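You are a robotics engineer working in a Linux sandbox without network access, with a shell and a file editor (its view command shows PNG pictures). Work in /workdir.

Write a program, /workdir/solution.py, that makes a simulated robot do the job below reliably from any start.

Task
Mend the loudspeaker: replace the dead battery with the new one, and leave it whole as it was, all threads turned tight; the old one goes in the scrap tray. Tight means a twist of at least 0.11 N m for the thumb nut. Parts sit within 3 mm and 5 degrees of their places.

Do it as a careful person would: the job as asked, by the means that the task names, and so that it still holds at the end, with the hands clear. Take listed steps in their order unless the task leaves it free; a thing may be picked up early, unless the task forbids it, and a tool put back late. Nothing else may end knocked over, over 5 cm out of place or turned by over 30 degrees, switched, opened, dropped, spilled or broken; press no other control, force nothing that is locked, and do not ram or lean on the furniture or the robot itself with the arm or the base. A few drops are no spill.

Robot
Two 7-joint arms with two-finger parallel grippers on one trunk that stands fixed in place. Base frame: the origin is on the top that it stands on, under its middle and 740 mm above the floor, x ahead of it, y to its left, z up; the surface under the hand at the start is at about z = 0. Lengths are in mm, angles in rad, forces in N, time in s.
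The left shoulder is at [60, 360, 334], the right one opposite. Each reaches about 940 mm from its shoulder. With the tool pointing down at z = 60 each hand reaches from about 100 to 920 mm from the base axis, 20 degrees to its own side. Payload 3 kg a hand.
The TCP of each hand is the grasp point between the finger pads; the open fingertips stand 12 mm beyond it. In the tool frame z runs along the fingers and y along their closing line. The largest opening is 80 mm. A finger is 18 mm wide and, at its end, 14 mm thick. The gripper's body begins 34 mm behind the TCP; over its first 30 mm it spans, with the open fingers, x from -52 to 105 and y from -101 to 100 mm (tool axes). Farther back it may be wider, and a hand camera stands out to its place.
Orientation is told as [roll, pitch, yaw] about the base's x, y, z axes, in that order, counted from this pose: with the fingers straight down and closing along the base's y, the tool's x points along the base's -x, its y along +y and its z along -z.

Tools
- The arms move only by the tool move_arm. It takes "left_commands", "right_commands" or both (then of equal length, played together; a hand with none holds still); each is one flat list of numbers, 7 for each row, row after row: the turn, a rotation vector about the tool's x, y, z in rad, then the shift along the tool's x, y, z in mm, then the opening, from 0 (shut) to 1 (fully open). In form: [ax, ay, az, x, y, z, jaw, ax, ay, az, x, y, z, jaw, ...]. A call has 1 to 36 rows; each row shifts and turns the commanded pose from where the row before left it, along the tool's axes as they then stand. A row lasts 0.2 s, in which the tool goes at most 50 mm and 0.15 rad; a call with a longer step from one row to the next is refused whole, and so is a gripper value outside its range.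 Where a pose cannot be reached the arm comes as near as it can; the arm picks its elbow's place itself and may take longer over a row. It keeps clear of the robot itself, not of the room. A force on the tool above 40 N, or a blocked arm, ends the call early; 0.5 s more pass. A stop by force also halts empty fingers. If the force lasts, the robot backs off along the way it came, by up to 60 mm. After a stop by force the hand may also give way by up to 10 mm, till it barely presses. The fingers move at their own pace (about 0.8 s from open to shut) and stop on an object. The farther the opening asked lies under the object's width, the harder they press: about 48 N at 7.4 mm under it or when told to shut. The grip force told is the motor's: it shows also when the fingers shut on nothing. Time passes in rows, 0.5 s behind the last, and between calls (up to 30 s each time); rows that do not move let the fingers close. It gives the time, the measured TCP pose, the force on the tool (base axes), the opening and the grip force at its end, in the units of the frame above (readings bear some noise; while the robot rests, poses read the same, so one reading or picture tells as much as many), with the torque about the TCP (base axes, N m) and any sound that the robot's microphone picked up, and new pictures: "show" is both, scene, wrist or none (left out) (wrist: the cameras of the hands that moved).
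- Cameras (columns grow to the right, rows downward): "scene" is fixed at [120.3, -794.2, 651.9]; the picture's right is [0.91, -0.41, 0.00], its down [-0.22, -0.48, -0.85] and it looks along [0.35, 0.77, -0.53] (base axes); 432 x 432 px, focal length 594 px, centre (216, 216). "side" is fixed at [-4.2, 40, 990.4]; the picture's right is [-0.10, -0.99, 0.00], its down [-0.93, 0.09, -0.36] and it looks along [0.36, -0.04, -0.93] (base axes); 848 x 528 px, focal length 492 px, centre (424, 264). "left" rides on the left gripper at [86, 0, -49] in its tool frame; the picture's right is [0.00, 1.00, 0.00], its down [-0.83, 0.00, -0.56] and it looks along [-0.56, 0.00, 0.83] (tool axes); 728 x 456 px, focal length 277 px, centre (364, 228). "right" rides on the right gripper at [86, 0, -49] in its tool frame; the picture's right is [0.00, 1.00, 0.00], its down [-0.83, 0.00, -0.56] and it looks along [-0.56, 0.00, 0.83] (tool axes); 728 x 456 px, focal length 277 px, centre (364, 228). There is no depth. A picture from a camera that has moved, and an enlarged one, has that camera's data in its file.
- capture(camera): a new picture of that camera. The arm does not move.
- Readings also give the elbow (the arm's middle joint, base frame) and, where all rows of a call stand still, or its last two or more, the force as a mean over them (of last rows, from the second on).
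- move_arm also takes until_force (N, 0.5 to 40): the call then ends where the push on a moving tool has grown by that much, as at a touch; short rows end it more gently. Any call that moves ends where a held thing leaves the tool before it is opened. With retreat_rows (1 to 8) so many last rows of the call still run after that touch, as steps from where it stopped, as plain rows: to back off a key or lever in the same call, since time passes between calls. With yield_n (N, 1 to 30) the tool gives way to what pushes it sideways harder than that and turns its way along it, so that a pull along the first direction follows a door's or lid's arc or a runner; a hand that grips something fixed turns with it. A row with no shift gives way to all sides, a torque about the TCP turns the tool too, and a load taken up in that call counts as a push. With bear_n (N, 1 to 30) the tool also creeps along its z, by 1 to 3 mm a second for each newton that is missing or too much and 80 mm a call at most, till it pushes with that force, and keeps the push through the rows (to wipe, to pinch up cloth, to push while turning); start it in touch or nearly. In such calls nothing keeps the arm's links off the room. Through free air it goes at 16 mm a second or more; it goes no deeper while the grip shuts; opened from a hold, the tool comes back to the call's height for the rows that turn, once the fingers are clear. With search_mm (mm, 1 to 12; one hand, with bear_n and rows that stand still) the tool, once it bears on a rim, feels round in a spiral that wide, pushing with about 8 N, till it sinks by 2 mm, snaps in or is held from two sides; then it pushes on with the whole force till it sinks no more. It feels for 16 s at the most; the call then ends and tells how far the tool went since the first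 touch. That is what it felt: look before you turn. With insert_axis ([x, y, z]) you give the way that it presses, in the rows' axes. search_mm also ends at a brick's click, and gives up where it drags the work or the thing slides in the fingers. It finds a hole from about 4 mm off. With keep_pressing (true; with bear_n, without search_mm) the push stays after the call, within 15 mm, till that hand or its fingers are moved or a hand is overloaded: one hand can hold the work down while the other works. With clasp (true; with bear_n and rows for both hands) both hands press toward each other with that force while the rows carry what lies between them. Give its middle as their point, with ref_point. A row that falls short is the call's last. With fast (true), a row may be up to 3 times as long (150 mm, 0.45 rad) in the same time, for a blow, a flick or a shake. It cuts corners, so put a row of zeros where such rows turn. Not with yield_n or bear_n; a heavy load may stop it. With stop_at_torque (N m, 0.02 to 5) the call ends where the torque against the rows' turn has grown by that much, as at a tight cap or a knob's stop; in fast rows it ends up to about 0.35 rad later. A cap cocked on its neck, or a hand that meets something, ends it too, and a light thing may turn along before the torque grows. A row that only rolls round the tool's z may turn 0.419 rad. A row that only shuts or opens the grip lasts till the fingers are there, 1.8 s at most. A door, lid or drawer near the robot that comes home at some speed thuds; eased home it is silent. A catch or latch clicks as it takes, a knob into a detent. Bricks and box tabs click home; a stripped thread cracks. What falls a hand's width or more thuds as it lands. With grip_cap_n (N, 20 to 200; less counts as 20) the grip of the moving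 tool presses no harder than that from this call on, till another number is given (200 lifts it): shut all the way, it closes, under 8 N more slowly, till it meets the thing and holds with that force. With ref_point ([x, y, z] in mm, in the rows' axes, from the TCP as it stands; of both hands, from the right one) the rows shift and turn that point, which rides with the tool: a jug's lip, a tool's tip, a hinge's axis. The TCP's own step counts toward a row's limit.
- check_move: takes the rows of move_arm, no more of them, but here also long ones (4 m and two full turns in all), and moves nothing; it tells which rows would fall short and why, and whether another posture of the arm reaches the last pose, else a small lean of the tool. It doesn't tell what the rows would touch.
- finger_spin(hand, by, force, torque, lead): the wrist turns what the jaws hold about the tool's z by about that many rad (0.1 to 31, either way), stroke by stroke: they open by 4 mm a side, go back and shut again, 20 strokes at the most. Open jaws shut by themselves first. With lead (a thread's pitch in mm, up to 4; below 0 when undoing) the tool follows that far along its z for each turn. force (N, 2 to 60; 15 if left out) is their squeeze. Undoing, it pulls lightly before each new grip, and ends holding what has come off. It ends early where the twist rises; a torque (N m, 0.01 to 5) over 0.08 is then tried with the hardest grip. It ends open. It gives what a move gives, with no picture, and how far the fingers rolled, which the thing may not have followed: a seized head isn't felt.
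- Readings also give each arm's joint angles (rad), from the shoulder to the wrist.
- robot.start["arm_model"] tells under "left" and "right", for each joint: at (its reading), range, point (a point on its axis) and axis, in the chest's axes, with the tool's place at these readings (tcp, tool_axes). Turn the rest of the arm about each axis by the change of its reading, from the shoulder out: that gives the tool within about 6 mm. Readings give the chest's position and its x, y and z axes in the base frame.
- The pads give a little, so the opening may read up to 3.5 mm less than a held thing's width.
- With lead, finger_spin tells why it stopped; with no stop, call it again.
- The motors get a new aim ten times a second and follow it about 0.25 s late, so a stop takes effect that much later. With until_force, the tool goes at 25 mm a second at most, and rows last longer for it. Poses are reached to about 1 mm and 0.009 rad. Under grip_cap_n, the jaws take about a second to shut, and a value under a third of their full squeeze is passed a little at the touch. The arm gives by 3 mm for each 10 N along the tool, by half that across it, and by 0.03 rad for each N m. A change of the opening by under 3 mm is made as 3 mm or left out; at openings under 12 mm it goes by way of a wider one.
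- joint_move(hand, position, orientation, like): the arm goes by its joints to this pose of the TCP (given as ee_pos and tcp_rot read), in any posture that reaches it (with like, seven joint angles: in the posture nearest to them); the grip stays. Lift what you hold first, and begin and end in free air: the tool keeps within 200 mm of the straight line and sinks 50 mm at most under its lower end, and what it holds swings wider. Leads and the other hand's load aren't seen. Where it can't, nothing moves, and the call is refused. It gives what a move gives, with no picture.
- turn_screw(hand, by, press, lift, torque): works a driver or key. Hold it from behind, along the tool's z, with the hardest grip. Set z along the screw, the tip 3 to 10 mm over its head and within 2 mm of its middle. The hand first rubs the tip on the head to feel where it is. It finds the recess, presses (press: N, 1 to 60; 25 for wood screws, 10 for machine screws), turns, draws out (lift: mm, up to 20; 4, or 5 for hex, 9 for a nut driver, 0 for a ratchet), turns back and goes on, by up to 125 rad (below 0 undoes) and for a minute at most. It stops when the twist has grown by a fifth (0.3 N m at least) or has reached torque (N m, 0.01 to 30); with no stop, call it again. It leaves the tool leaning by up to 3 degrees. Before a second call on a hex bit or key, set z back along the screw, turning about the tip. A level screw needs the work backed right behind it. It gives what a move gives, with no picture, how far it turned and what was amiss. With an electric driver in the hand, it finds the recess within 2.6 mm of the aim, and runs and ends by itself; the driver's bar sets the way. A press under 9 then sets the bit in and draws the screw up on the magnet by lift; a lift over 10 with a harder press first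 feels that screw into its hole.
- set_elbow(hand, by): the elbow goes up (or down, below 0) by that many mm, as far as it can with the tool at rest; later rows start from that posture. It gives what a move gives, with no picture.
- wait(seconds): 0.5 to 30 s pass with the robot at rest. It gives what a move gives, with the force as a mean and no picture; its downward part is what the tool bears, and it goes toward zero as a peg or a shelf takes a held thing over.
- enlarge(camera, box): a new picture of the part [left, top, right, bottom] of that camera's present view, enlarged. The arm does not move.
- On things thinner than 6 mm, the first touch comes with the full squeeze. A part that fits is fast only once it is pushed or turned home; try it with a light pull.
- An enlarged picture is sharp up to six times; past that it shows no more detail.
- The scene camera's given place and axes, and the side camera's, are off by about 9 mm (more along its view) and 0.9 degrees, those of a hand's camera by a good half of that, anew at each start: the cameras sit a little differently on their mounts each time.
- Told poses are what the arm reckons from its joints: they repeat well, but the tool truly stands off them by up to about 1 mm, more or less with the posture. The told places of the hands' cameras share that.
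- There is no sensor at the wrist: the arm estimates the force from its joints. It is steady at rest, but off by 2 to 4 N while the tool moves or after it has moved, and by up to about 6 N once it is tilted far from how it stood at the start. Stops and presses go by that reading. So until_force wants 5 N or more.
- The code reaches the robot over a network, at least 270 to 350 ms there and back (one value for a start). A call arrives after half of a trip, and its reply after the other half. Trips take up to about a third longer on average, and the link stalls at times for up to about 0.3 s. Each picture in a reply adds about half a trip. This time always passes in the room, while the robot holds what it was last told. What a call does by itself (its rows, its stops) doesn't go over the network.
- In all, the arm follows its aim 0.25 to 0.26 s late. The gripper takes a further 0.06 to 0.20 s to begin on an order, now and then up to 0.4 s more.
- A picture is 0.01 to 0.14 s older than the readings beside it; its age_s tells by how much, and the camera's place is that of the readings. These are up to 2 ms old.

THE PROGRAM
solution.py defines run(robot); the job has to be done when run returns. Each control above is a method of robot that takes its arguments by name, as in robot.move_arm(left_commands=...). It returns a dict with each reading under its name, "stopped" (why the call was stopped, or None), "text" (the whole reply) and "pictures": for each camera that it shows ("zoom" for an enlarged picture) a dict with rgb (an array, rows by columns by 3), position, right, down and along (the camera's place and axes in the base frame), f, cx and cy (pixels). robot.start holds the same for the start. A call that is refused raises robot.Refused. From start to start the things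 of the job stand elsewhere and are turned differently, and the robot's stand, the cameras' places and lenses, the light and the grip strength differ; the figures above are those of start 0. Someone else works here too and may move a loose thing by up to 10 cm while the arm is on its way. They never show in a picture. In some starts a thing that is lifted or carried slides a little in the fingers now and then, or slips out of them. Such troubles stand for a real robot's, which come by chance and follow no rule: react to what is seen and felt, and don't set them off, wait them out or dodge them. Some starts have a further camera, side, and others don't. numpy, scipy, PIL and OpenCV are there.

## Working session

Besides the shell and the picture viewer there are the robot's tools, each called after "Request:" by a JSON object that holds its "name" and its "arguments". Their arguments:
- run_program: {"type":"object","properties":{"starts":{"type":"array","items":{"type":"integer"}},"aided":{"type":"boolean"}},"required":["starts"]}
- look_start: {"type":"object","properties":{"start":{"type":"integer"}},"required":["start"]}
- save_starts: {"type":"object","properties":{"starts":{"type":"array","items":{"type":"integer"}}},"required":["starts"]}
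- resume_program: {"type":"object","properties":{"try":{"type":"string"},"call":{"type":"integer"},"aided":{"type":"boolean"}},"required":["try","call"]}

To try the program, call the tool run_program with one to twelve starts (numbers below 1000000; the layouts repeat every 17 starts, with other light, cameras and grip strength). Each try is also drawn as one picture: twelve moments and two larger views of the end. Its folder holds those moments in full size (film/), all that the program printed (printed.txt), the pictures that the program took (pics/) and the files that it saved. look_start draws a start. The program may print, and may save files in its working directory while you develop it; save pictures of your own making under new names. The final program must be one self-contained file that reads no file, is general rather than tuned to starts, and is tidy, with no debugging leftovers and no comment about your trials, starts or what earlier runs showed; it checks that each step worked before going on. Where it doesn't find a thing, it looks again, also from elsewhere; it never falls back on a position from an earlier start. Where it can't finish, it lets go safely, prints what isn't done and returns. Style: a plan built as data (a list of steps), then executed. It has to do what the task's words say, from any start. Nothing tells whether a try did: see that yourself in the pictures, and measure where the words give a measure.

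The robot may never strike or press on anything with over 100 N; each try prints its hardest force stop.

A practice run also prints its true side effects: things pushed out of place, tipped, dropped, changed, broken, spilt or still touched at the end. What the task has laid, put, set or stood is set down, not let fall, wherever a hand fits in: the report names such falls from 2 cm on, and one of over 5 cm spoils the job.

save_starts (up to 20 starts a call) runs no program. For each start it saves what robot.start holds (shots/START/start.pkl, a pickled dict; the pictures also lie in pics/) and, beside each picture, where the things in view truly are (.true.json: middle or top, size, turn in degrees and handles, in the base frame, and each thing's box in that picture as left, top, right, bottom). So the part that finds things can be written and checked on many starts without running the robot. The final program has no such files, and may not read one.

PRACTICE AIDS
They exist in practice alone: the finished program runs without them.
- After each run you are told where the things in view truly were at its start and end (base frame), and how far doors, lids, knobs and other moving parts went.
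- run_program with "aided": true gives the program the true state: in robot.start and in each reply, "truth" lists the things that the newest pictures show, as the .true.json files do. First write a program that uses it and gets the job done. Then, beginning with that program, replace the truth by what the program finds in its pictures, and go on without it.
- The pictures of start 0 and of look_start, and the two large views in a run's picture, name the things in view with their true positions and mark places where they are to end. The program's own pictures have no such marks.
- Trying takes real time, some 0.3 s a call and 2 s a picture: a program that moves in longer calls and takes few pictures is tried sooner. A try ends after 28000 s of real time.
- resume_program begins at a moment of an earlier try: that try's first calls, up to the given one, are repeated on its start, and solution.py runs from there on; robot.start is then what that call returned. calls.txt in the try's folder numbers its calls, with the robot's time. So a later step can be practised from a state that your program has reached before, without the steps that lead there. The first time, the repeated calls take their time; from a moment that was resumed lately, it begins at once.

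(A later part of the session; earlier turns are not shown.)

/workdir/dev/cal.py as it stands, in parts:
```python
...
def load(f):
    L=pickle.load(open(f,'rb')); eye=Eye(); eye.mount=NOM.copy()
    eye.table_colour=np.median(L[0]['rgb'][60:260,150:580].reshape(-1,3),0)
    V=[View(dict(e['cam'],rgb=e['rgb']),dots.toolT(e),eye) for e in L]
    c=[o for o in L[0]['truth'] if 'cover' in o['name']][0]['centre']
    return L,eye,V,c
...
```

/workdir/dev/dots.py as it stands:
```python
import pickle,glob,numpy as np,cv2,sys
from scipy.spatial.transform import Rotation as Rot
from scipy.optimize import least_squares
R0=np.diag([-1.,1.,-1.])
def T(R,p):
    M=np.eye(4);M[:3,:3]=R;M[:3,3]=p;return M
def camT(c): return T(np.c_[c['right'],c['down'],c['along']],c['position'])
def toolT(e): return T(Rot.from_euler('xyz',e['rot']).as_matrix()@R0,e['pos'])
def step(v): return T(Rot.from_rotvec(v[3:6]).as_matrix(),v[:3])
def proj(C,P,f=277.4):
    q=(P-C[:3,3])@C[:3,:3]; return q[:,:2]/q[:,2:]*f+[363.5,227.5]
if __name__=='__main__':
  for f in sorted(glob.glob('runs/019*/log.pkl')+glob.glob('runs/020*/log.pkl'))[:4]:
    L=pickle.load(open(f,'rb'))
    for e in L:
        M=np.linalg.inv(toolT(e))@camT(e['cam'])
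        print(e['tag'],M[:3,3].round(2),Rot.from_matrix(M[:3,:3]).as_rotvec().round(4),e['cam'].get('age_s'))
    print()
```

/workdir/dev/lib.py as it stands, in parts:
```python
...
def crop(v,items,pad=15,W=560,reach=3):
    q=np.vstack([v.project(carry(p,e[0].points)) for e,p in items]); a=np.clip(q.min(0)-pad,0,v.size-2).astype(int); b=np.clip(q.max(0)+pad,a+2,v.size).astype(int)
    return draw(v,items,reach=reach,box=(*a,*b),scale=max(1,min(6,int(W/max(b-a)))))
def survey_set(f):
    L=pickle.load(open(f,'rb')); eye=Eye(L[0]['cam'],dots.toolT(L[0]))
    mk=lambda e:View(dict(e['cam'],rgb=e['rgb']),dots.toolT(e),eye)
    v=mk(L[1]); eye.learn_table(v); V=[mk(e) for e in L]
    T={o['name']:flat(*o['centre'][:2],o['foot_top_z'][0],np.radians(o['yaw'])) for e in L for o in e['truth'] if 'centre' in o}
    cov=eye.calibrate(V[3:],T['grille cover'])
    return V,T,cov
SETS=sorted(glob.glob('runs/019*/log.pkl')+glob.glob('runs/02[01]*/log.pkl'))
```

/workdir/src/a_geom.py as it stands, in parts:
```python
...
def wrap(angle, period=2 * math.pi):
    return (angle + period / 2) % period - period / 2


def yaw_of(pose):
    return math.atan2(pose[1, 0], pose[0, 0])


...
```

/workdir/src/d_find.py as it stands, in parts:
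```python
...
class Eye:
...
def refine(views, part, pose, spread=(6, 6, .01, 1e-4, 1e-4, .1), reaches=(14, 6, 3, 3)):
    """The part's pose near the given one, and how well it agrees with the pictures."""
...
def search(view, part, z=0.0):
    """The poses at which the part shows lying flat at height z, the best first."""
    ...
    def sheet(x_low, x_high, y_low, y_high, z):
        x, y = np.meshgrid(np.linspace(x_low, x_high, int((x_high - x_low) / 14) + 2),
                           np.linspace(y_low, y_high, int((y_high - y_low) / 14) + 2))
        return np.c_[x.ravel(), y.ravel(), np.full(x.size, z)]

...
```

```bash
cd /workdir; cat src/c_parts.py src/d_find.py
```

```text
# ---------------------------------------------------------------- the parts

# A part's frame lies in the middle of its underside, x along its length; the speaker's lies on the table.
# seat: its place in the speaker's frame. entry: the height of its underside where it first meets its seat.
# grips: the hand's yaw, the TCP's height and the width between the pads; the first one suits the speaker.
Part = namedtuple("Part", "name size edges seat entry grips")
Grip = namedtuple("Grip", "yaw height width")

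STUD_X, STUD_TOP, THREAD_PITCH, THREAD_TURN = 58.0, 53.0, 0.8, 38.0
JIG_SIZE, SPEAKER_SIZE, TRAY_FLOOR = (190, 84, 8), (150, 58, 61), 4.0
CELL = block(49.6, 33.4, 1.5, 0, 10, 1, 1)
CELL_GRIPS = [Grip(math.pi, 17.3, 34), Grip(QUARTER, 16, 50), Grip(.97, 16, 60), Grip(-.97, 16, 60)]
CONES = [Edge(np.vstack([circle(41, 15.6, x), circle(40, 16.6, x)]), BLACK) for x in (-26, 26)]

COVER = Part("cover", (150, 58, 41), [Edge(block(149.75, 57.75, 11.8, -.3, 40.75, 1), RED)],
             flat(z=19), 24, [Grip(math.pi, 26, 58)])
NUTS = [Part(name, (18, 18, 9.5), [Edge(block(17.6, 17.6, 8.8, 0, 9.5, .6, .6), YELLOW)],
             flat(x, 0, 46.7), STUD_TOP, [Grip(math.pi, 14, 17.5)])
        for name, x in (("right nut", STUD_X), ("left nut", -STUD_X))]
PLATE = Part("driver plate", (136, 46, 16), [Edge(block(136, 46, 8.1, 11, 15.7, .4), GREY)] + CONES,
             flat(z=30.8), STUD_TOP, [Grip(math.pi, 21, 46)])
BOARD = Part("board", (132, 44, 9), [Edge(block(132, 44, 4, 0, 1.6), GREEN)],
             flat(z=29), STUD_TOP, [Grip(QUARTER, 15, 12)])
DEAD_CELL = Part("dead battery", (50, 34, 10), [Edge(CELL, GREY)], flat(z=18), 23, CELL_GRIPS)
NEW_CELL = Part("new battery", (50, 34, 10), [Edge(CELL, BLUE)], flat(z=18), 23, CELL_GRIPS)
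SHELL = Part("shell", (150, 58, 20), [Edge(np.vstack([block(150, 58, 12, 4, 16), outline(146, 54, 10, 19)]), BLACK)],
             flat(z=3), None, [])
TRAY = Part("scrap tray", (120, 100, 24), [Edge(block(117, 97, 8, 0, 24), YELLOW)], None, None, [])


def body_of(size):
    return block(size[0], size[1], min(size[1] / 5, 10), 0, size[2])


def grip_pose(grip, pitch=0.0):
    """The hand's pose in the part's frame."""
    return hand_pose(0, 0, grip.height, grip.yaw, pitch)


# ---------------------------------------------------------------- finding things

CELL_MM = 2.5
GROUND = np.stack(np.meshgrid(np.arange(0, 760, CELL_MM), np.arange(-620, 720, CELL_MM), indexing="ij"), -1)


class Eye:
    """What is known about the hand camera: its pose on the tool and the table's colour in its pictures."""

    def __init__(self, picture, tool):
        axes = np.c_[picture["right"], picture["down"], picture["along"]]
        self.mount = inverse(tool) @ frame(Rotation.from_matrix(axes).as_matrix(), picture["position"])
        self.table_colour = np.full(3, 128.0)

    def learn_table(self, view):
        near = GROUND[(np.abs(GROUND[..., 0] - 270) < 140) & (np.abs(GROUND[..., 1] - 50) < 280)][::7]
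        pixels = view.project(np.c_[near, np.zeros(len(near))])
        shade = np.median(view.sample(pixels[view.shows(pixels)][None])[0], axis=0)
        self.table_colour = (self.table_colour + 8) * shade - 8
        view.scaled /= shade

    def calibrate(self, views, cover):
        """Corrects the mount from several views of the closed speaker; gives the cover's pose, or None."""
        def placing(values):
            return cover @ flat(values[6], values[7], 0, values[8]), self.mount @ nudge(values[:6])

        values, agreement = align([(view, COVER.edges, placing) for view in views],
                                  [10] * 3 + [.01] * 3 + [15, 15, .05], (50, 30, 15, 6, 3, 3))
        if agreement < .7:
            return None
        cover, self.mount = placing(values)
        return cover


def refine(views, part, pose, spread=(6, 6, .01, 1e-4, 1e-4, .1), reaches=(14, 6, 3, 3)):
    """The part's pose near the given one, and how well it agrees with the pictures."""
    def placing(values):
        return pose @ nudge(values), views[0].eye.mount

    values, agreement = align([(view, part.edges, placing) for view in views], spread, reaches)
    return placing(values)[0], agreement


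def bare_table(view):
    """The pixels that show the table top."""
    logs = cv2.GaussianBlur(np.log(view.scaled), (0, 0), 1.2)
    plain = ((logs @ YELLOWNESS > -.06) & (logs @ YELLOWNESS < .16)
             & (np.abs(logs @ REDNESS) < .09) & (logs @ BRIGHTNESS > -.9))
    labels, count = ndimage.label(ndimage.binary_opening(plain, iterations=2))
    areas = np.bincount(labels.ravel(), minlength=count + 1)
    areas[0] = 0
    return areas[labels] > 4000


def overhead(view, z):
    """The picture as a map of the ground grid at height z, and the cells that it covers."""
    pixels = view.project(np.c_[GROUND.reshape(-1, 2), np.full(GROUND[..., 0].size, z)]).reshape(GROUND.shape)
    return pixels, view.shows(pixels)


def stencil(edge, yaw, gap):
    """A filter that answers to an edge's colour just inside its outline, and to other colours outside."""
    corners = carry(flat(yaw=yaw), edge.points)[:, 1::-1] / CELL_MM
    half = int(np.abs(corners).max() + gap / CELL_MM + 5)
    inside = np.zeros((2 * half + 1,) * 2, np.uint8)
    cv2.fillConvexPoly(inside, cv2.convexHull(((corners + half) * 16).round().astype(np.int32)), 1, shift=4)
    depth = (ndimage.distance_transform_edt(inside) - ndimage.distance_transform_edt(1 - inside)) * CELL_MM
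    inner, outer = (depth > 0) & (depth < 11), (depth < -gap) & (depth > -gap - 7)
    return (inner / inner.sum() - outer / outer.sum()).astype(np.float32)


def search(view, part, z=0.0):
    """The poses at which the part shows lying flat at height z, the best first."""
    top = np.mean([part.edges[0].points[:, 2].min(), part.edges[0].points[:, 2].max()])
    pixels, covered = overhead(view, z + top)
    patch = view.sample(pixels)
    colours = [(likeness(patch, edge.colour) * covered).astype(np.float32) for edge in part.edges]
    yaws = np.arange(0, math.pi, math.pi / 18) if part.size[0] > part.size[1] else np.zeros(1)
    scores = np.array([np.mean([cv2.filter2D(colour, -1, stencil(edge, yaw, .3 * top + 2))
                                for edge, colour in zip(part.edges, colours)], 0) for yaw in yaws])
    best = scores.max(0)
    peaks = np.argwhere((best == ndimage.maximum_filter(best, int(part.size[1] / CELL_MM))) & (best > .3))
    table = ndimage.binary_fill_holes(bare_table(view))
    found = []
    for row, column in sorted(peaks, key=lambda peak: -best[tuple(peak)])[:8]:
        rough = flat(*GROUND[row, column], z, yaws[scores[:, row, column].argmax()])
        pose, agreement = refine([view], part, rough, reaches=(10, 5, 3, 3))
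        body = carry(pose, body_of(part.size))
        surround = view.silhouette(body, 8) & ~view.silhouette(body, 4)
        if agreement > .5 and surround.any() and table[surround].mean() > .3:
            found.append((agreement * best[row, column], pose))
    return [pose for _, pose in sorted(found, key=lambda entry: -entry[0])]


def label_side(view, pose):
    """Above 0 where a battery's long line of print lies on the -y side of this pose, below 0 on the other."""
    x, y = np.meshgrid(np.arange(-21, 21.1, .5), np.arange(-12, 12.1, .5))
    points = carry(pose, np.c_[x.ravel(), y.ravel(), np.full(x.size, CELL[:, 2].max())])
    face = np.log(view.sample(view.project(points).reshape(*x.shape, 2)))
    ink = np.linalg.norm(face - np.median(face, axis=(0, 1)), axis=2) ** 2 * x ** 2
    return float(-np.sum(ink * np.sign(y)) / np.sum(ink))


# ---------------------------------------------------------------- room to move

ROBOT_FOOTPRINTS = [(flat(20, 0), (170, 100, 105)), (flat(60, 360), (230, 220, 400)), (flat(60, -360), (230, 220, 400))]


def cells_of(points):
    index = np.rint((points[..., :2] - GROUND[0, 0]) / CELL_MM).astype(int)
    return np.clip(index[..., 0], 0, GROUND.shape[0] - 1), np.clip(index[..., 1], 0, GROUND.shape[1] - 1)


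def stamp(heights, pose, size):
    corners = carry(pose, body_of(size))
    mask = np.zeros(heights.shape, np.uint8)
    cv2.fillConvexPoly(mask, cv2.convexHull(np.c_[cells_of(corners)[::-1]].astype(np.int32)), 1)
    np.maximum(heights, mask * corners[:, 2].max(), out=heights)


def carve(views, known):
    """The greatest height that unknown things can have on each cell, given the table that the views show."""
    heights = np.full(GROUND.shape[:2], 290.0, np.float32)
    for view in views:
        clear = bare_table(view)
        for pose, size in known:
            clear |= view.silhouette(carry(pose, body_of(size)), 5)
        clear = (~ndimage.binary_opening(~clear, iterations=2, border_value=1)).astype(np.uint8)
        for z in np.arange(0.0, 290, 8):
            pixels, covered = overhead(view, z)
            heights[(cv2.remap(clear, pixels.astype(np.float32), None, cv2.INTER_NEAREST) > 0)
                    & covered & (heights > z)] = z
    for pose, size in ROBOT_FOOTPRINTS:
        stamp(heights, pose, size)
    return heights


def gripper_points(opening):
    """Points on the underside of the gripper, in the tool frame."""
    def sheet(x_low, x_high, y_low, y_high, z):
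        x, y = np.meshgrid(np.linspace(x_low, x_high, int((x_high - x_low) / 14) + 2),
                           np.linspace(y_low, y_high, int((y_high - y_low) / 14) + 2))
        return np.c_[x.ravel(), y.ravel(), np.full(x.size, z)]

    finger = np.vstack([sheet(-9, 9, opening / 2, opening / 2 + 14, 12),
                        sheet(-10, 10, opening / 2 + 20, opening / 2 + 27, -10)])
    return np.vstack([finger, finger * [1, -1, 1], sheet(-30, 30, -101, 101, -34), sheet(40, 105, -26, 26, -34),
                      sheet(-52, -45, -40, 40, -45), circle(130, -130)[::3], circle(150, -220)[::3]])


class Room:
    """A map of heights, and what fits above it."""

    def __init__(self, heights):
        self.heights, self.widened = heights, {}

    def depth(self, poses, points, margin):
        """How far the points, at each of the poses, reach into anything that is widened by the margin."""
        if margin not in self.widened:
            size = 2 * int(round(margin / CELL_MM)) + 1
            self.widened[margin] = cv2.dilate(self.heights, cv2.getStructuringElement(cv2.MORPH_ELLIPSE, (size, size)))
        poses = np.asarray(poses)
        placed = points @ poses[:, :3, :3].transpose(0, 2, 1) + poses[:, None, :3, 3]
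        below = self.widened[margin][cells_of(placed)]
        return np.maximum(np.where(below > 0, below + 3, 1) - placed[..., 2], 0).max(1)
```

```bash
cd /workdir; cat dev/lib.py dev/t_find.py dev/base.py; cat solution.py
```

```text
import sys,time,pickle,glob,os; sys.path.insert(0,'dev')
exec(''.join(open('src/'+f).read() for f in sorted(os.listdir('src')) if f[0] in 'abcdef'))
import dots
np.set_printoptions(suppress=True,linewidth=170,legacy='1.25')
NOM=frame(Rotation.from_rotvec([-0.468,-0.468,1.5196]).as_matrix(),[86.0,0,-48.3])
_c=open('dev/cal.py').read(); exec(_c[_c.index('def draw'):_c.index('def shapefit')])
_c=open('dev/shapes.py').read(); exec(_c[_c.index('def joint'):_c.rindex('if __name__')])
def crop(v,items,pad=15,W=560,reach=3):
    q=np.vstack([v.project(carry(p,e[0].points)) for e,p in items]); a=np.clip(q.min(0)-pad,0,v.size-2).astype(int); b=np.clip(q.max(0)+pad,a+2,v.size).astype(int)
    return draw(v,items,reach=reach,box=(*a,*b),scale=max(1,min(6,int(W/max(b-a)))))
def survey_set(f):
    L=pickle.load(open(f,'rb')); eye=Eye(L[0]['cam'],dots.toolT(L[0]))
    mk=lambda e:View(dict(e['cam'],rgb=e['rgb']),dots.toolT(e),eye)
    v=mk(L[1]); eye.learn_table(v); V=[mk(e) for e in L]
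    T={o['name']:flat(*o['centre'][:2],o['foot_top_z'][0],np.radians(o['yaw'])) for e in L for o in e['truth'] if 'centre' in o}
    cov=eye.calibrate(V[3:],T['grille cover'])
    return V,T,cov
SETS=sorted(glob.glob('runs/019*/log.pkl')+glob.glob('runs/02[01]*/log.pkl'))
import sys,time,pickle,glob; sys.path.insert(0,'dev')
exec(''.join(open('src/'+f).read() for f in('a_geom.py','b_fit.py','c_parts.py','d_find.py')))
import dots
np.set_printoptions(suppress=True,linewidth=160,legacy="1.25")
NOM=frame(Rotation.from_rotvec([-0.468,-0.468,1.5196]).as_matrix(),[86.0,0,-48.3])
ims=[]
for f in sorted(glob.glob('runs/019*/log.pkl')+glob.glob('runs/02[01]*/log.pkl')):
    L=pickle.load(open(f,'rb')); eye=Eye(L[0]['cam'],dots.toolT(L[0]))
    mk=lambda e:View(dict(e['cam'],rgb=e['rgb']),dots.toolT(e),eye)
    v=mk(L[1]); eye.learn_table(v); V=[mk(e) for e in L]
    T={o['name']:o for e in L for o in e['truth'] if 'centre' in o}
    t=time.time(); c=search(V[1],COVER,19); dt=time.time()-t
    def err(p,n): o=T[n]; return (p[:2,3]-o['centre'][:2]).round(1).tolist(),round(np.degrees(wrap(yaw_of(p)-np.radians(o['yaw']),math.pi)),1)
    print(f[5:16],'cover',[err(p,'grille cover') for p in c],round(dt,2),end=' ')
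    cov=eye.calibrate(V[3:],c[0])
    b=search(V[1],NEW_CELL); tr=search(V[1],TRAY)
    print('bat',[err(p,'new battery') for p in b],'tray',[err(p,'scrap tray') for p in tr],'false',[len(search(v,P)) for v in V[:2] for P in(NUTS[0],PLATE,BOARD,DEAD_CELL)],end=' ')
    B=flat(*T['new battery']['centre'][:2],0,np.radians(T['new battery']['yaw']))
    print('label',[round(label_side(v,refine([v],NEW_CELL,B)[0]),2) for v in V[:2]])
    known=[(levelled(cov,0),JIG_SIZE),(levelled(cov,0),SPEAKER_SIZE),(b[0],NEW_CELL.size),(tr[0],TRAY.size)]
    t=time.time(); h=carve(V[:3],known)
    im=cv2.applyColorMap(np.clip(h/290*255+(h>0)*30,0,255).astype(np.uint8),cv2.COLORMAP_JET)
    for p,s in known+[(flat(*T['leaflet']['centre'][:2],0,np.radians(T['leaflet']['yaw'])),(420,193,1))]:
        cv2.polylines(im,[cv2.convexHull(np.c_[cells_of(carry(p,body_of(s)))[::-1]].astype(np.int32))],True,(255,255,255))
    ims.append(im[::-1,::-1])
print('carve',time.time()-t)
cv2.imwrite('v/a.png',np.vstack([np.hstack(ims[i:i+3]) for i in (0,3,6,9)]))
import numpy as np, cv2, math
from scipy.spatial.transform import Rotation as Rot
R0=np.diag([-1.,1.,-1.]); H=math.pi/2
def Rrpy(rpy): return Rot.from_euler('xyz',rpy).as_matrix()@R0
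def Ryaw(y,pitch=0.,roll=0.): return Rrpy([roll,pitch,y])
class Arm:
    def __init__(s,robot,hand,jaw=None):
        s.robot=robot; s.hand=hand; s.take(robot.start)
        s.jaw=min(1,max(0,robot.start[hand+'_width']/80)) if jaw is None else jaw
    def take(s,r,sync=True):
        s.last=r; s.mp=np.array(r[s.hand+'_ee_pos'],float); s.mR=Rrpy(r[s.hand+'_tcp_rot'])
        if sync: s.p,s.R=s.mp.copy(),s.mR.copy()
        return r
    def spin(s,**kw):
        r=s.take(s.robot.finger_spin(hand=s.hand,**kw)); s.rep('spin %s'%kw); return r
    def rel(s,d=(0,0,0),rv=(0,0,0),jaw=None,step=40,still=0,n=1,tag='rel',**kw):
        jaw=s.jaw if jaw is None else jaw; s.jaw=jaw
        d=np.array(d,float); rv=s.R.T@np.array(rv,float); R=s.R
        n=max(n,int(math.ceil(np.linalg.norm(d)/step)),int(math.ceil(np.linalg.norm(rv)/0.14)))
        rows=[]
        for i in range(n):
            rows.append([*(rv/n),*(R.T@d/n),jaw]); R=R@Rot.from_rotvec(rv/n).as_matrix()
        rows+=[[0]*6+[jaw]]*still
        for i in range(0,len(rows),36):
            r=s.take(s.robot.move_arm(**{s.hand+'_commands':[float(x) for row in rows[i:i+36] for x in row]},**kw),False)
            if r['stopped']: break
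        s.p=s.p+d; s.R=R
        if r['stopped'] or 'out of reach' in r['text'] or 'bear_n' in kw or 'yield_n' in kw: s.take(r)
        s.rep(tag); return r
    def go(s,p=None,R=None,**kw):
        d=np.zeros(3) if p is None else np.array(p,float)-s.p
        rv=np.zeros(3) if R is None else Rot.from_matrix(R@s.R.T).as_rotvec()
        return s.rel(d,rv,tag='go '+str(None if p is None else np.round(p,1)),**kw)
    def rep(s,tag):
        r=s.last;h=s.hand
        print(tag,'t',r['time_s'],r[h+'_ee_pos'],r[h+'_tcp_rot'],'F',r[h+'_wrist_force'],'T',r[h+'_ft_torque'],'w',r[h+'_width'],r[h+'_grip_force'])
        ex=[l[:400] for l in r['text'].split('\n') if not l.startswith(('left_','right_','left j','right j','time_s','chest','stops so'))]
        if ex: print('     ',ex)
def truth(r,*names):
    for o in r.get('truth',[]):
        if (not names and not any(k in o['name'] for k in('cell','leaflet','power','usb','tray'))) or any(n in o['name'] for n in names): print('    TRUE',o['name'],o.get('centre'),o.get('size'),o['yaw'],o.get('tilt'),o.get('foot_top_z'),o.get('handles',''))
import numpy as np, cv2, math
from scipy.spatial.transform import Rotation as Rot
R0=np.diag([-1.,1.,-1.]); H=math.pi/2
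def Rrpy(rpy): return Rot.from_euler('xyz',rpy).as_matrix()@R0
def Ryaw(y,pitch=0.,roll=0.): return Rrpy([roll,pitch,y])
class Arm:
    def __init__(s,robot,hand,jaw=None):
        s.robot=robot; s.hand=hand; s.take(robot.start)
        s.jaw=min(1,max(0,robot.start[hand+'_width']/80)) if jaw is None else jaw
    def take(s,r,sync=True):
        s.last=r; s.mp=np.array(r[s.hand+'_ee_pos'],float); s.mR=Rrpy(r[s.hand+'_tcp_rot'])
        if sync: s.p,s.R=s.mp.copy(),s.mR.copy()
        return r
    def spin(s,**kw):
        r=s.take(s.robot.finger_spin(hand=s.hand,**kw)); s.rep('spin %s'%kw); return r
    def rel(s,d=(0,0,0),rv=(0,0,0),jaw=None,step=40,still=0,n=1,tag='rel',**kw):
        jaw=s.jaw if jaw is None else jaw; s.jaw=jaw
        d=np.array(d,float); rv=s.R.T@np.array(rv,float); R=s.R
        n=max(n,int(math.ceil(np.linalg.norm(d)/step)),int(math.ceil(np.linalg.norm(rv)/0.14)))
        rows=[]
        for i in range(n):
            rows.append([*(rv/n),*(R.T@d/n),jaw]); R=R@Rot.from_rotvec(rv/n).as_matrix()
        rows+=[[0]*6+[jaw]]*still
        for i in range(0,len(rows),36):
            r=s.take(s.robot.move_arm(**{s.hand+'_commands':[float(x) for row in rows[i:i+36] for x in row]},**kw),False)
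            if r['stopped']: break
        s.p=s.p+d; s.R=R
        if r['stopped'] or 'out of reach' in r['text'] or 'bear_n' in kw or 'yield_n' in kw: s.take(r)
        s.rep(tag); return r
    def go(s,p=None,R=None,**kw):
        d=np.zeros(3) if p is None else np.array(p,float)-s.p
        rv=np.zeros(3) if R is None else Rot.from_matrix(R@s.R.T).as_rotvec()
        return s.rel(d,rv,tag='go '+str(None if p is None else np.round(p,1)),**kw)
    def rep(s,tag):
        r=s.last;h=s.hand
        print(tag,'t',r['time_s'],r[h+'_ee_pos'],r[h+'_tcp_rot'],'F',r[h+'_wrist_force'],'T',r[h+'_ft_torque'],'w',r[h+'_width'],r[h+'_grip_force'])
        ex=[l[:400] for l in r['text'].split('\n') if not l.startswith(('left_','right_','left j','right j','time_s','chest','stops so'))]
        if ex: print('     ',ex)
def truth(r,*names):
    for o in r.get('truth',[]):
        if (not names and not any(k in o['name'] for k in('cell','leaflet','power','usb','tray'))) or any(n in o['name'] for n in names): print('    TRUE',o['name'],o.get('centre'),o.get('size'),o['yaw'],o.get('tilt'),o.get('foot_top_z'),o.get('handles',''))
import pickle
def run(robot):
    import sys; sys.stdout=open('out.txt','w',buffering=1)
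    log=[]
    def keep(r,tag):
        p=r['pictures']['right']
        log.append(dict(tag=tag,rgb=p['rgb'],cam={k:p[k] for k in p if k!='rgb'},pos=r['right_ee_pos'],rot=r['right_tcp_rot'],width=r['right_width'],truth=r.get('truth')))
    s=robot.start
    cov=[o for o in s['truth'] if 'cover' in o['name']][0]['centre']
    L=Arm(robot,'left'); R=Arm(robot,'right')
    L.go([L.p[0]-30,L.p[1],400]); L.go([300,480,620],Ryaw(0.4))
    R.go([R.p[0]-30,R.p[1],380])
    def pic(p,Rm,tag):
        keep(R.go(p,Rm,still=1,show='wrist'),tag)
    pic([300,cov[1]-40,350],Ryaw(0,0.42),'A')
    pic([cov[0],cov[1]-200,380],Ryaw(H),'C')
    pic([430,cov[1],380],Ryaw(math.pi-0.01),'B')
    R.go([cov[0]-40,cov[1],300],Ryaw(H))
    pic([cov[0],cov[1],135],Ryaw(H),'c90')
    pic([cov[0],cov[1],135],Ryaw(math.pi-0.01),'c180')
    R.go(R=Ryaw(H))
    pic([cov[0],cov[1],135],Ryaw(0),'c0')
    pic([cov[0],cov[1]-70,135],Ryaw(0),'c0a')
    pic([cov[0],cov[1]+70,135],Ryaw(0),'c0b')
    pickle.dump(log,open('log.pkl','wb'))
```

View /workdir/start0/pics/000_scene.png

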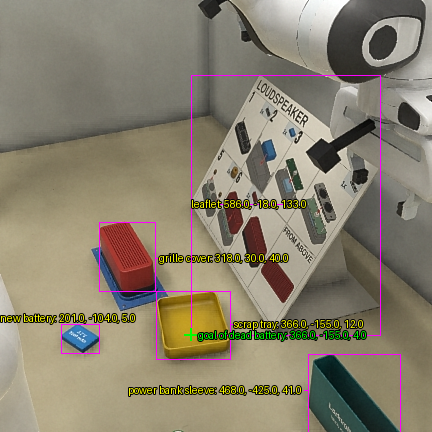

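View /workdir/start0/pics/000_side.png

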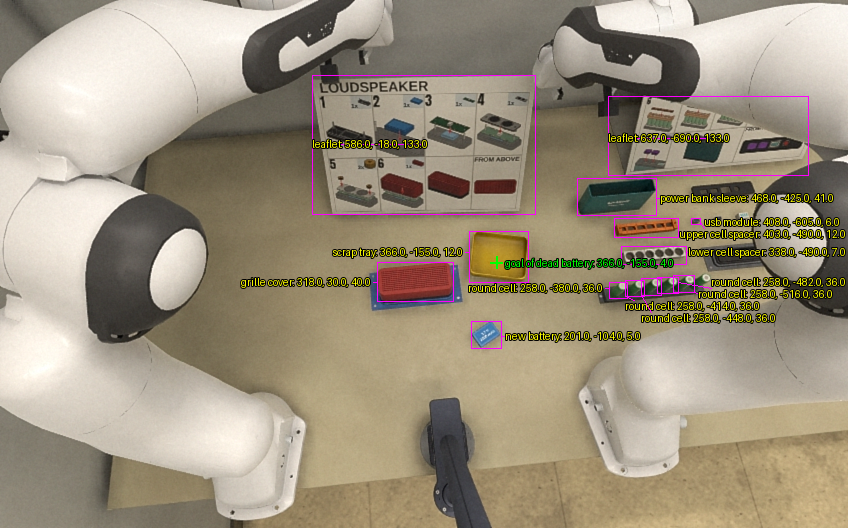

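```bash
cd /workdir; cat > dev/t_show.py <<'E'
exec(open('dev/lib.py').read())
ims=[]
for f in SETS[:12]:
    L=pickle.load(open(f,'rb'))
    im=L[1]['rgb'][...,::-1].copy(); cv2.putText(im,f[5:17],(5,25),0,.8,(0,0,255),2); ims.append(cv2.resize(im,None,fx=.75,fy=.75,interpolation=cv2.INTER_AREA))
cv2.imwrite('v/a.png',np.vstack([np.hstack(ims[i:i+3]) for i in (0,3,6,9)]))
E
python dev/t_show.py; ls shots; cat lst.py
```

```text
0
1
10
11
12
13
14
15
16
2
3
4
5
6
7
8
9
import pickle,json,numpy as np,sys
from PIL import Image
for i in range(17):
    s=pickle.load(open(f'shots/{i}/start.pkl','rb'))
    t=json.load(open(f'shots/{i}/pics/000_scene.true.json'))['things']
    print('==',i,s['left_ee_pos'],s['left_tcp_rot'],s['right_ee_pos'],s['right_tcp_rot'],s['chest position'],list(s['pictures']), s['pictures']['scene']['position'], s['pictures']['left']['f'],s['pictures']['right']['f'],s['pictures']['left']['rgb'].shape)
    for o in t:
        if 'centre' in o: print('   ',o['name'],o['centre'],o['size'],o['yaw'],o['foot_top_z'])
```

View /workdir/v/a.png

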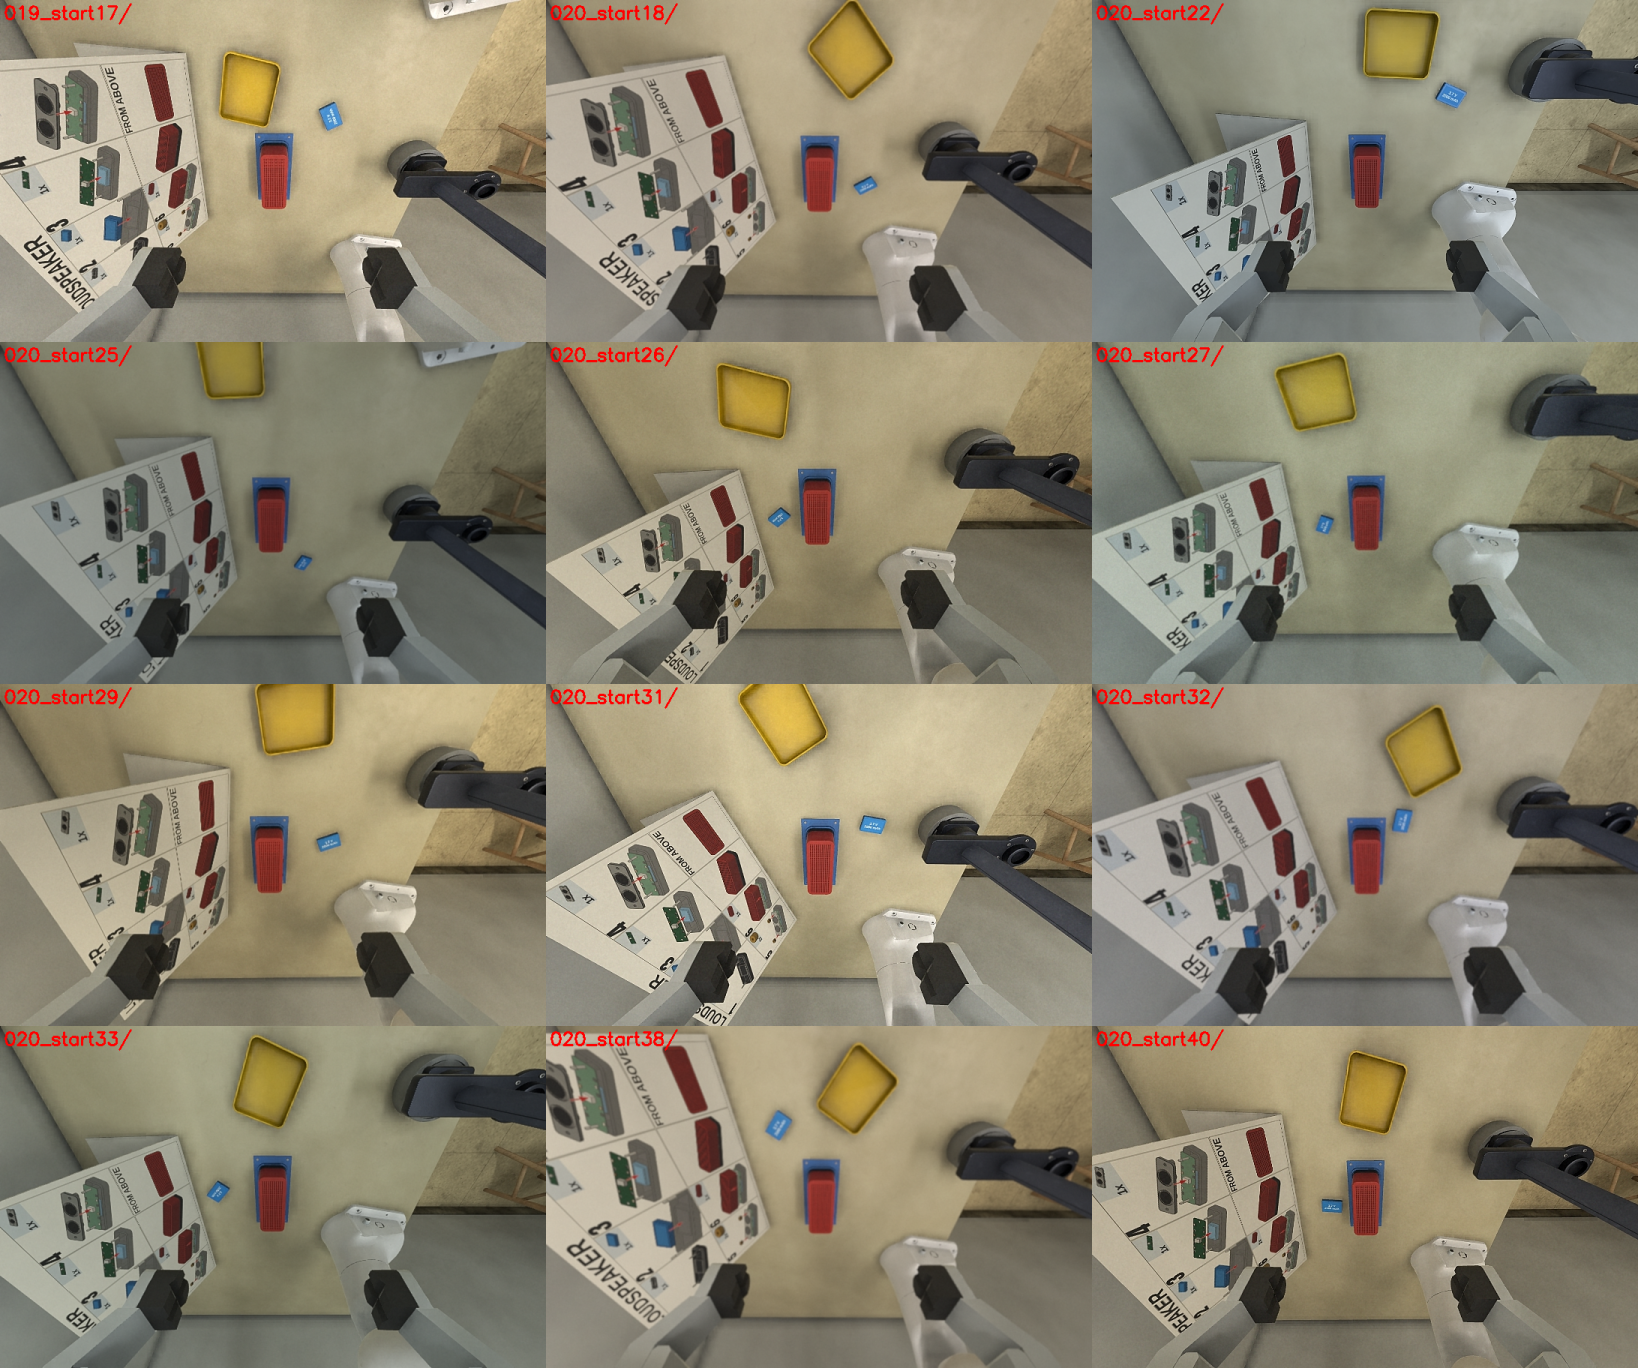

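```bash
cd /workdir; cat > dev/lay.py <<'E'
import json,glob,pickle
for i in range(17):
    T={}
    for f in glob.glob(f'shots/{i}/pics/*.true.json'):
        for o in json.load(open(f))['things']:
            if 'centre' in o:
                n=o['name']
                if n=='leaflet' and o['centre'][1]<-400: continue
                T[n]=o
    s=pickle.load(open(f'shots/{i}/start.pkl','rb'))
    print(i,*[f"{k}={T[n]['centre'][:2]},{T[n]['yaw']}" if n in T else k+'=?' for k,n in (('spk','grille cover'),('bat','new battery'),('tray','scrap tray'),('leaf','leaflet'))],'L',[round(x) for x in s['left_ee_pos']],'R',[round(x) for x in s['right_ee_pos']], s['right_tcp_rot'])
E
python dev/lay.py; cat dev/cal.py | sed -n '/def draw/,/def shapefit/p'; cat dev/old.py; sed -n '/def joint/,$p' dev/shapes.py
```

```text
0 spk=[318.0, 30.0],-90.0 bat=[201.0, -104.0],-62.0 tray=[366.0, -155.0],77.0 leaf=[586.0, -18.0],-95.0 L [620, 129, 350] R [568, -304, 280] [0.0, 0.0, 0.0]
1 spk=[268.0, 80.0],-90.0 bat=[153.0, 117.0],-145.0 tray=? leaf=[509.0, 50.0],-84.0 L [498, 255, 272] R [600, -110, 350] [0.0, 0.0, 0.0]
2 spk=[318.0, 80.0],-90.0 bat=[222.0, -42.0],-56.0 tray=[383.0, -162.0],-107.0 leaf=[613.0, 176.0],-96.0 L [585, 337, 269] R [552, -166, 333] [0.0, 0.0, 0.0]
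3 spk=[318.0, 130.0],-90.0 bat=[352.0, -41.0],-27.0 tray=[374.0, -181.0],-77.0 leaf=[583.0, 198.0],-93.0 L [539, 359, 319] R [501, -166, 300] [0.002, 0.0, 0.002]
4 spk=[318.0, 130.0],-90.0 bat=[405.0, -39.0],-126.0 tray=[258.0, -100.0],-125.0 leaf=[576.0, 37.0],-83.0 L [538, 282, 266] R [600, -140, 274] [0.0, 0.0, 0.0]
5 spk=[318.0, 230.0],-90.0 bat=[151.0, 48.0],158.0 tray=[264.0, -37.0],-3.0 leaf=[561.0, 303.0],-95.0 L [436, 491, 351] R [616, 57, 254] [0.0, 0.0, 0.0]
6 spk=[268.0, 130.0],-90.0 bat=[353.0, 155.0],175.0 tray=[257.0, -97.0],76.0 leaf=[535.0, 140.0],-93.0 L [516, 430, 273] R [525, -39, 286] [0.0, -0.002, 0.002]
7 spk=[268.0, 80.0],-90.0 bat=[355.0, 6.0],64.0 tray=[324.0, -130.0],73.0 leaf=[514.0, 119.0],-93.0 L [589, 272, 336] R [553, -190, 264] [0.0, 0.0, 0.0]
8 spk=[318.0, 30.0],-90.0 bat=[226.0, 200.0],66.0 tray=[381.0, -280.0],-87.0 leaf=[523.0, 60.0],-88.0 L [546, 272, 318] R [498, -210, 277] [0.0, 0.002, 0.0]
9 spk=[318.0, 130.0],-90.0 bat=[414.0, 163.0],44.0 tray=[429.0, -93.0],-12.0 leaf=[570.0, 249.0],-87.0 L [514, 321, 252] R [505, -122, 313] [0.0, 0.0, 0.002]
10 spk=[318.0, 230.0],-90.0 bat=[425.0, 267.0],-113.0 tray=[400.0, -23.0],10.0 leaf=[601.0, 309.0],-92.0 L [377, 556, 250] R [559, 36, 246] [0.0, 0.0, -0.002]
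11 spk=[318.0, 130.0],-90.0 bat=[398.0, 24.0],-154.0 tray=? leaf=[571.0, 18.0],-86.0 L [511, 344, 317] R [654, -191, 274] [0.0, -0.002, 0.0]
12 spk=[318.0, 180.0],-90.0 bat=[181.0, 147.0],-159.0 tray=[273.0, -94.0],8.0 leaf=[512.0, 181.0],-98.0 L [429, 521, 351] R [485, -17, 335] [0.0, 0.0, 0.001]
13 spk=[318.0, 130.0],-90.0 bat=[270.0, -116.0],-110.0 tray=[431.0, -51.0],-106.0 leaf=[625.0, 15.0],-89.0 L [568, 358, 250] R [564, -171, 244] [0.0, 0.0, 0.0]
14 spk=[268.0, 80.0],-90.0 bat=[154.0, -5.0],170.0 tray=[327.0, -200.0],-59.0 leaf=[500.0, 153.0],-69.0 L [490, 181, 339] R [535, -255, 350] [0.0, 0.0, 0.0]
15 spk=[318.0, 130.0],-90.0 bat=[242.0, 40.0],-98.0 tray=[217.0, -89.0],-59.0 leaf=[536.0, 142.0],-80.0 L [505, 443, 249] R [532, -60, 247] [0.0, 0.0, 0.0]
16 spk=[268.0, 230.0],-90.0 bat=[398.0, 226.0],51.0 tray=[275.0, -2.0],69.0 leaf=[549.0, 303.0],-88.0 L [436, 492, 270] R [576, 70, 324] [0.0, 0.0, 0.002]
def draw(view,items,reach=3,scale=2,box=None):
    im=np.clip(view.scaled*(view.eye.table_colour+8)-8,0,255).astype(np.uint8)[...,::-1]
    im=cv2.resize(im,None,fx=scale,fy=scale,interpolation=cv2.INTER_CUBIC)
    for edges,pose in items:
        for e in edges:
            p,n,px,ok=view.trace(e,pose,reach); q=view.project(carry(pose,p))
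            for a,b,o in zip(q,px,ok):
                good=o and np.linalg.norm(a-b)<1.3
                cv2.circle(im,tuple(((a+.5)*scale-.5).round().astype(int)),1,(0,255,0) if good else (0,255,255) if o else (255,0,255),-1)
    if box: im=im[box[1]*scale:box[3]*scale,box[0]*scale:box[2]*scale]
    return im
def shapefit(obs,make,x0,iters=5,reach=4):
import sys,json; sys.path.insert(0,'dev')
exec(open('dev/cal.py').read().split("if __name__")[0])
np.set_printoptions(suppress=True,linewidth=160)
COVER=[Edge(block(149.75,57.75,11.8,-.3,40.75,1.0),RED)]
L,eye,V,c=load('runs/021_start0/log.pkl')
for v,e in zip(V,L): v.tool=dots.camT(e['cam'])@inverse(NOM)
P=flat(318,30,19,-QUARTER); placing=lambda x:(P@flat(x[6],x[7],0,x[8]),NOM@nudge(x[:6]))
x,a=align([(v,COVER,placing) for v in V],[10,10,10,.01,.01,.01,15,15,.05],(50,30,15,6,3,3)); eye.mount=placing(x)[1]
def old(run,n,kind='right'):
    f='runs/%03d_start0/pics/%03d_%s'%(run,n,kind); j=json.load(open(f+'.json'))
    return View(dict(j,rgb=cv2.imread(f+'.png')[...,::-1].copy()),dots.camT(j)@inverse(NOM),eye)
def ortho(v,x,y,z,hx,hy,s=6):
    X,Y=np.meshgrid(np.arange(hx,-hx,-1/s),np.arange(hy,-hy,-1/s),indexing='ij')
    px=v.project(np.c_[X.ravel()+x,Y.ravel()+y,np.full(X.size,z)]).reshape(*X.shape,2)
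    im=np.clip(v.sample(px)*(eye.table_colour+8)-8,0,255).astype(np.uint8)[...,::-1].copy()
    im=(255*(im/255.)**.7).astype(np.uint8)
    for k in range(-(hx//10)*10,hx+1,10):
        for m in range(-(hy//10)*10,hy+1,10): cv2.circle(im,(int((hy-m)*s),int((hx-k)*s)),2 if k or m else 4,(255,0,255),-1)
    return im
if __name__=='__main__':
    print(x.round(3))
    A=[ortho(old(9,34),318,30,47,36,80,5),ortho(old(13,106),318,30,30.6,36,80,5),ortho(old(14,121),318,30,22,36,80,5),ortho(old(14,119),318,30,28,36,80,5)]
    B=[ortho(V[6],318,30,3,50,100,4),ortho(old(14,141),318,30,22,50,100,4)]
    cv2.imwrite('v/a.png',np.vstack([np.hstack(A[:2]),np.hstack(A[2:]),np.hstack(B)]))
def joint(obs,make,x0,groups=None,reach=(8,5,3,3),pr=.3):
    """obs (view,pose); per-group planar offsets"""
    groups=groups or list(range(len(obs))); ng=max(groups)+1; k0=len(x0)
    x=np.r_[x0,np.zeros(3*ng)].astype(float); xi=x.copy()
    PO=lambda y,i: obs[i][1]@flat(y[k0+3*groups[i]],y[k0+3*groups[i]+1],0,y[k0+3*groups[i]+2]/60)
    for rc in reach:
        E=make(x); M=[]
        for i,(v,_) in enumerate(obs):
            for k,e in enumerate(E):
                p,n,px,ok=v.trace(e,PO(x,i),rc); M.append((v,i,k,n[ok],px[ok]))
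        def res(y):
            E=make(y); r=[]
            for v,i,k,n,px in M:
                if len(n): r.append((v.project(carry(PO(y,i),E[k].points))@n.T).max(0)-(px*n).sum(1))
            return np.concatenate(r+[(y-xi)*pr])
        x=least_squares(res,x,loss='cauchy',f_scale=max(.5,rc/6)).x
    r=res(x); print('shape',x[:k0].round(2),'off',x[k0:].reshape(-1,3).round(1).tolist(),'med',np.median(abs(r)).round(2),'in',(abs(r)<1).mean().round(2))
    ims=[]
    for i,(v,_) in enumerate(obs):
        q=v.project(carry(PO(x,i),make(x)[0].points)); a=np.clip(q.min(0)-15,0,v.size).astype(int); b=np.clip(q.max(0)+15,0,v.size).astype(int)
        s=max(1,min(5,int(560/max(b-a))))
        ims.append(draw(v,[(make(x),PO(x,i))],box=(*a,*b),scale=s))
    return ims
def sheet(ims,f='v/a.png',W=1800):
    rows=[[]]
    for im in ims:
        if sum(i.shape[1] for i in rows[-1])+im.shape[1]>W: rows.append([])
        rows[-1].append(im)
    out=[]
    for r in rows:
        h=max(i.shape[0] for i in r); R=np.zeros((h,W,3),np.uint8); x=0
        for i in r: R[:i.shape[0],x:x+i.shape[1]]=i; x+=i.shape[1]
        out.append(R)
    cv2.imwrite(f,np.vstack(out))
if __name__=='__main__':
    S=lambda z:flat(317.3,29.8,z,-QUARTER)
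    ims=[]
    print('plate'); ims+=joint([(old(9,34),S(31)),(old(9,35),S(31)),(old(9,39),S(31)),(old(13,94),S(31)),(old(13,95),S(31))],
      lambda y:[Edge(block(y[0],y[1],y[2],y[3],y[4],.4),GREY)]+[Edge(np.vstack([circle(y[5],y[4],s*y[6]),circle(y[5]-1,y[4]+y[7],s*y[6])]),BLACK) for s in(-1,1)],[136,46,10,12,16,40,26,.3],[0,0,0,1,1])
    print('board'); ims+=joint([(old(13,105),S(29)),(old(13,106),S(29)),(old(14,111),S(29))],
      lambda y:[Edge(block(y[0],y[1],y[2],y[3],y[4]),GREEN)],[132,44,5,0,1.6],[0,0,1])
    print('shell'); ims+=joint([(old(14,119),S(3)),(old(14,121),S(3)),(old(14,141),S(3)),(old(14,133),S(3))],
      lambda y:[Edge(np.vstack([block(y[0],y[1],y[2],y[3],y[4]),outline(y[0]-2*y[5],y[1]-2*y[5],y[2]-y[5],y[6])]),BLACK)],[150,58,12,3,16,2,20],[0,0,1,2])
    sheet(ims)
```

```bash
cd /workdir; cat > dev/t_s.py <<'E'
exec(open('dev/lib.py').read())
ims=[]
for f in SETS:
    V,T,cov=survey_set(f)
    B=T['new battery']
    out=[]
    for v in V[:3]:
        p,a=refine([v],NEW_CELL,B,reaches=(10,5,3,3))
        out.append((round(a,2),(p[:2,3]-B[:2,3]).round(1).tolist(),round(np.degrees(wrap(yaw_of(p)-yaw_of(B))),1),len(search(v,NEW_CELL))))
        if v is V[1]: ims.append(crop(v,[(NEW_CELL.edges,p)],W=400))
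    print(f[5:16],out)
sheet(ims)
E
python dev/t_s.py
```

```text
019_start17 [(0.6, [1.3, -0.8], -1.3, 1), (0.8, [-0.0, -1.0], 1.1, 1), (0.62, [-0.2, -1.2], -0.5, 1)]
020_start18 [(0.7, [1.1, -1.3], -0.3, 1), (0.55, [1.9, 0.3], -0.9, 0), (0.33, [-0.4, 0.3], -1.4, 0)]
020_start22 [(0.7, [-0.3, -0.7], -0.2, 1), (0.8, [0.5, -1.1], 0.2, 1), (0.5, [1.4, 0.3], 0.3, 1)]
020_start25 [(0.5, [-0.4, -0.6], -0.4, 1), (0.35, [-1.1, 2.4], 0.6, 0), (0.5, [-2.1, -0.2], -0.8, 0)]
020_start26 [(0.62, [2.1, 0.6], -2.2, 1), (0.5, [3.0, 1.9], 2.1, 0), (0.62, [-2.3, 0.6], -0.2, 1)]
020_start27 [(0.8, [1.7, -0.5], 0.3, 1), (0.45, [3.4, 4.7], 0.0, 0), (0.65, [-1.3, 0.7], 0.3, 1)]
020_start29 [(0.78, [0.4, 0.4], -0.6, 1), (0.53, [0.1, 0.7], 1.0, 1), (0.47, [-0.0, 2.5], -1.4, 0)]
020_start31 [(0.75, [1.0, -0.1], 1.2, 1), (0.42, [-1.1, 4.2], -0.6, 0), (0.45, [1.2, -1.9], 1.6, 0)]
020_start32 [(0.9, [0.6, 0.3], 0.1, 1), (0.6, [-1.1, 4.1], 2.5, 0), (0.35, [-1.0, -0.0], -0.0, 0)]
020_start33 [(0.57, [2.4, -0.4], -0.4, 1), (0.62, [0.6, -0.3], 1.6, 1), (0.53, [-0.8, 0.4], 0.3, 0)]
020_start38 [(0.6, [0.6, -0.6], 0.3, 1), (0.7, [1.3, 2.0], 0.5, 1), (0.68, [-0.5, -0.2], 0.6, 1)]
020_start40 [(0.53, [1.9, -0.5], 1.2, 1), (0.57, [0.5, 1.8], -0.3, 1), (0.65, [-4.1, 0.0], 0.3, 1)]
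021_start0/ [(0.65, [0.0, -0.9], -0.1, 1), (0.68, [-1.0, 2.3], 0.6, 1), (0.45, [-4.4, -2.3], -0.3, 0)]
```

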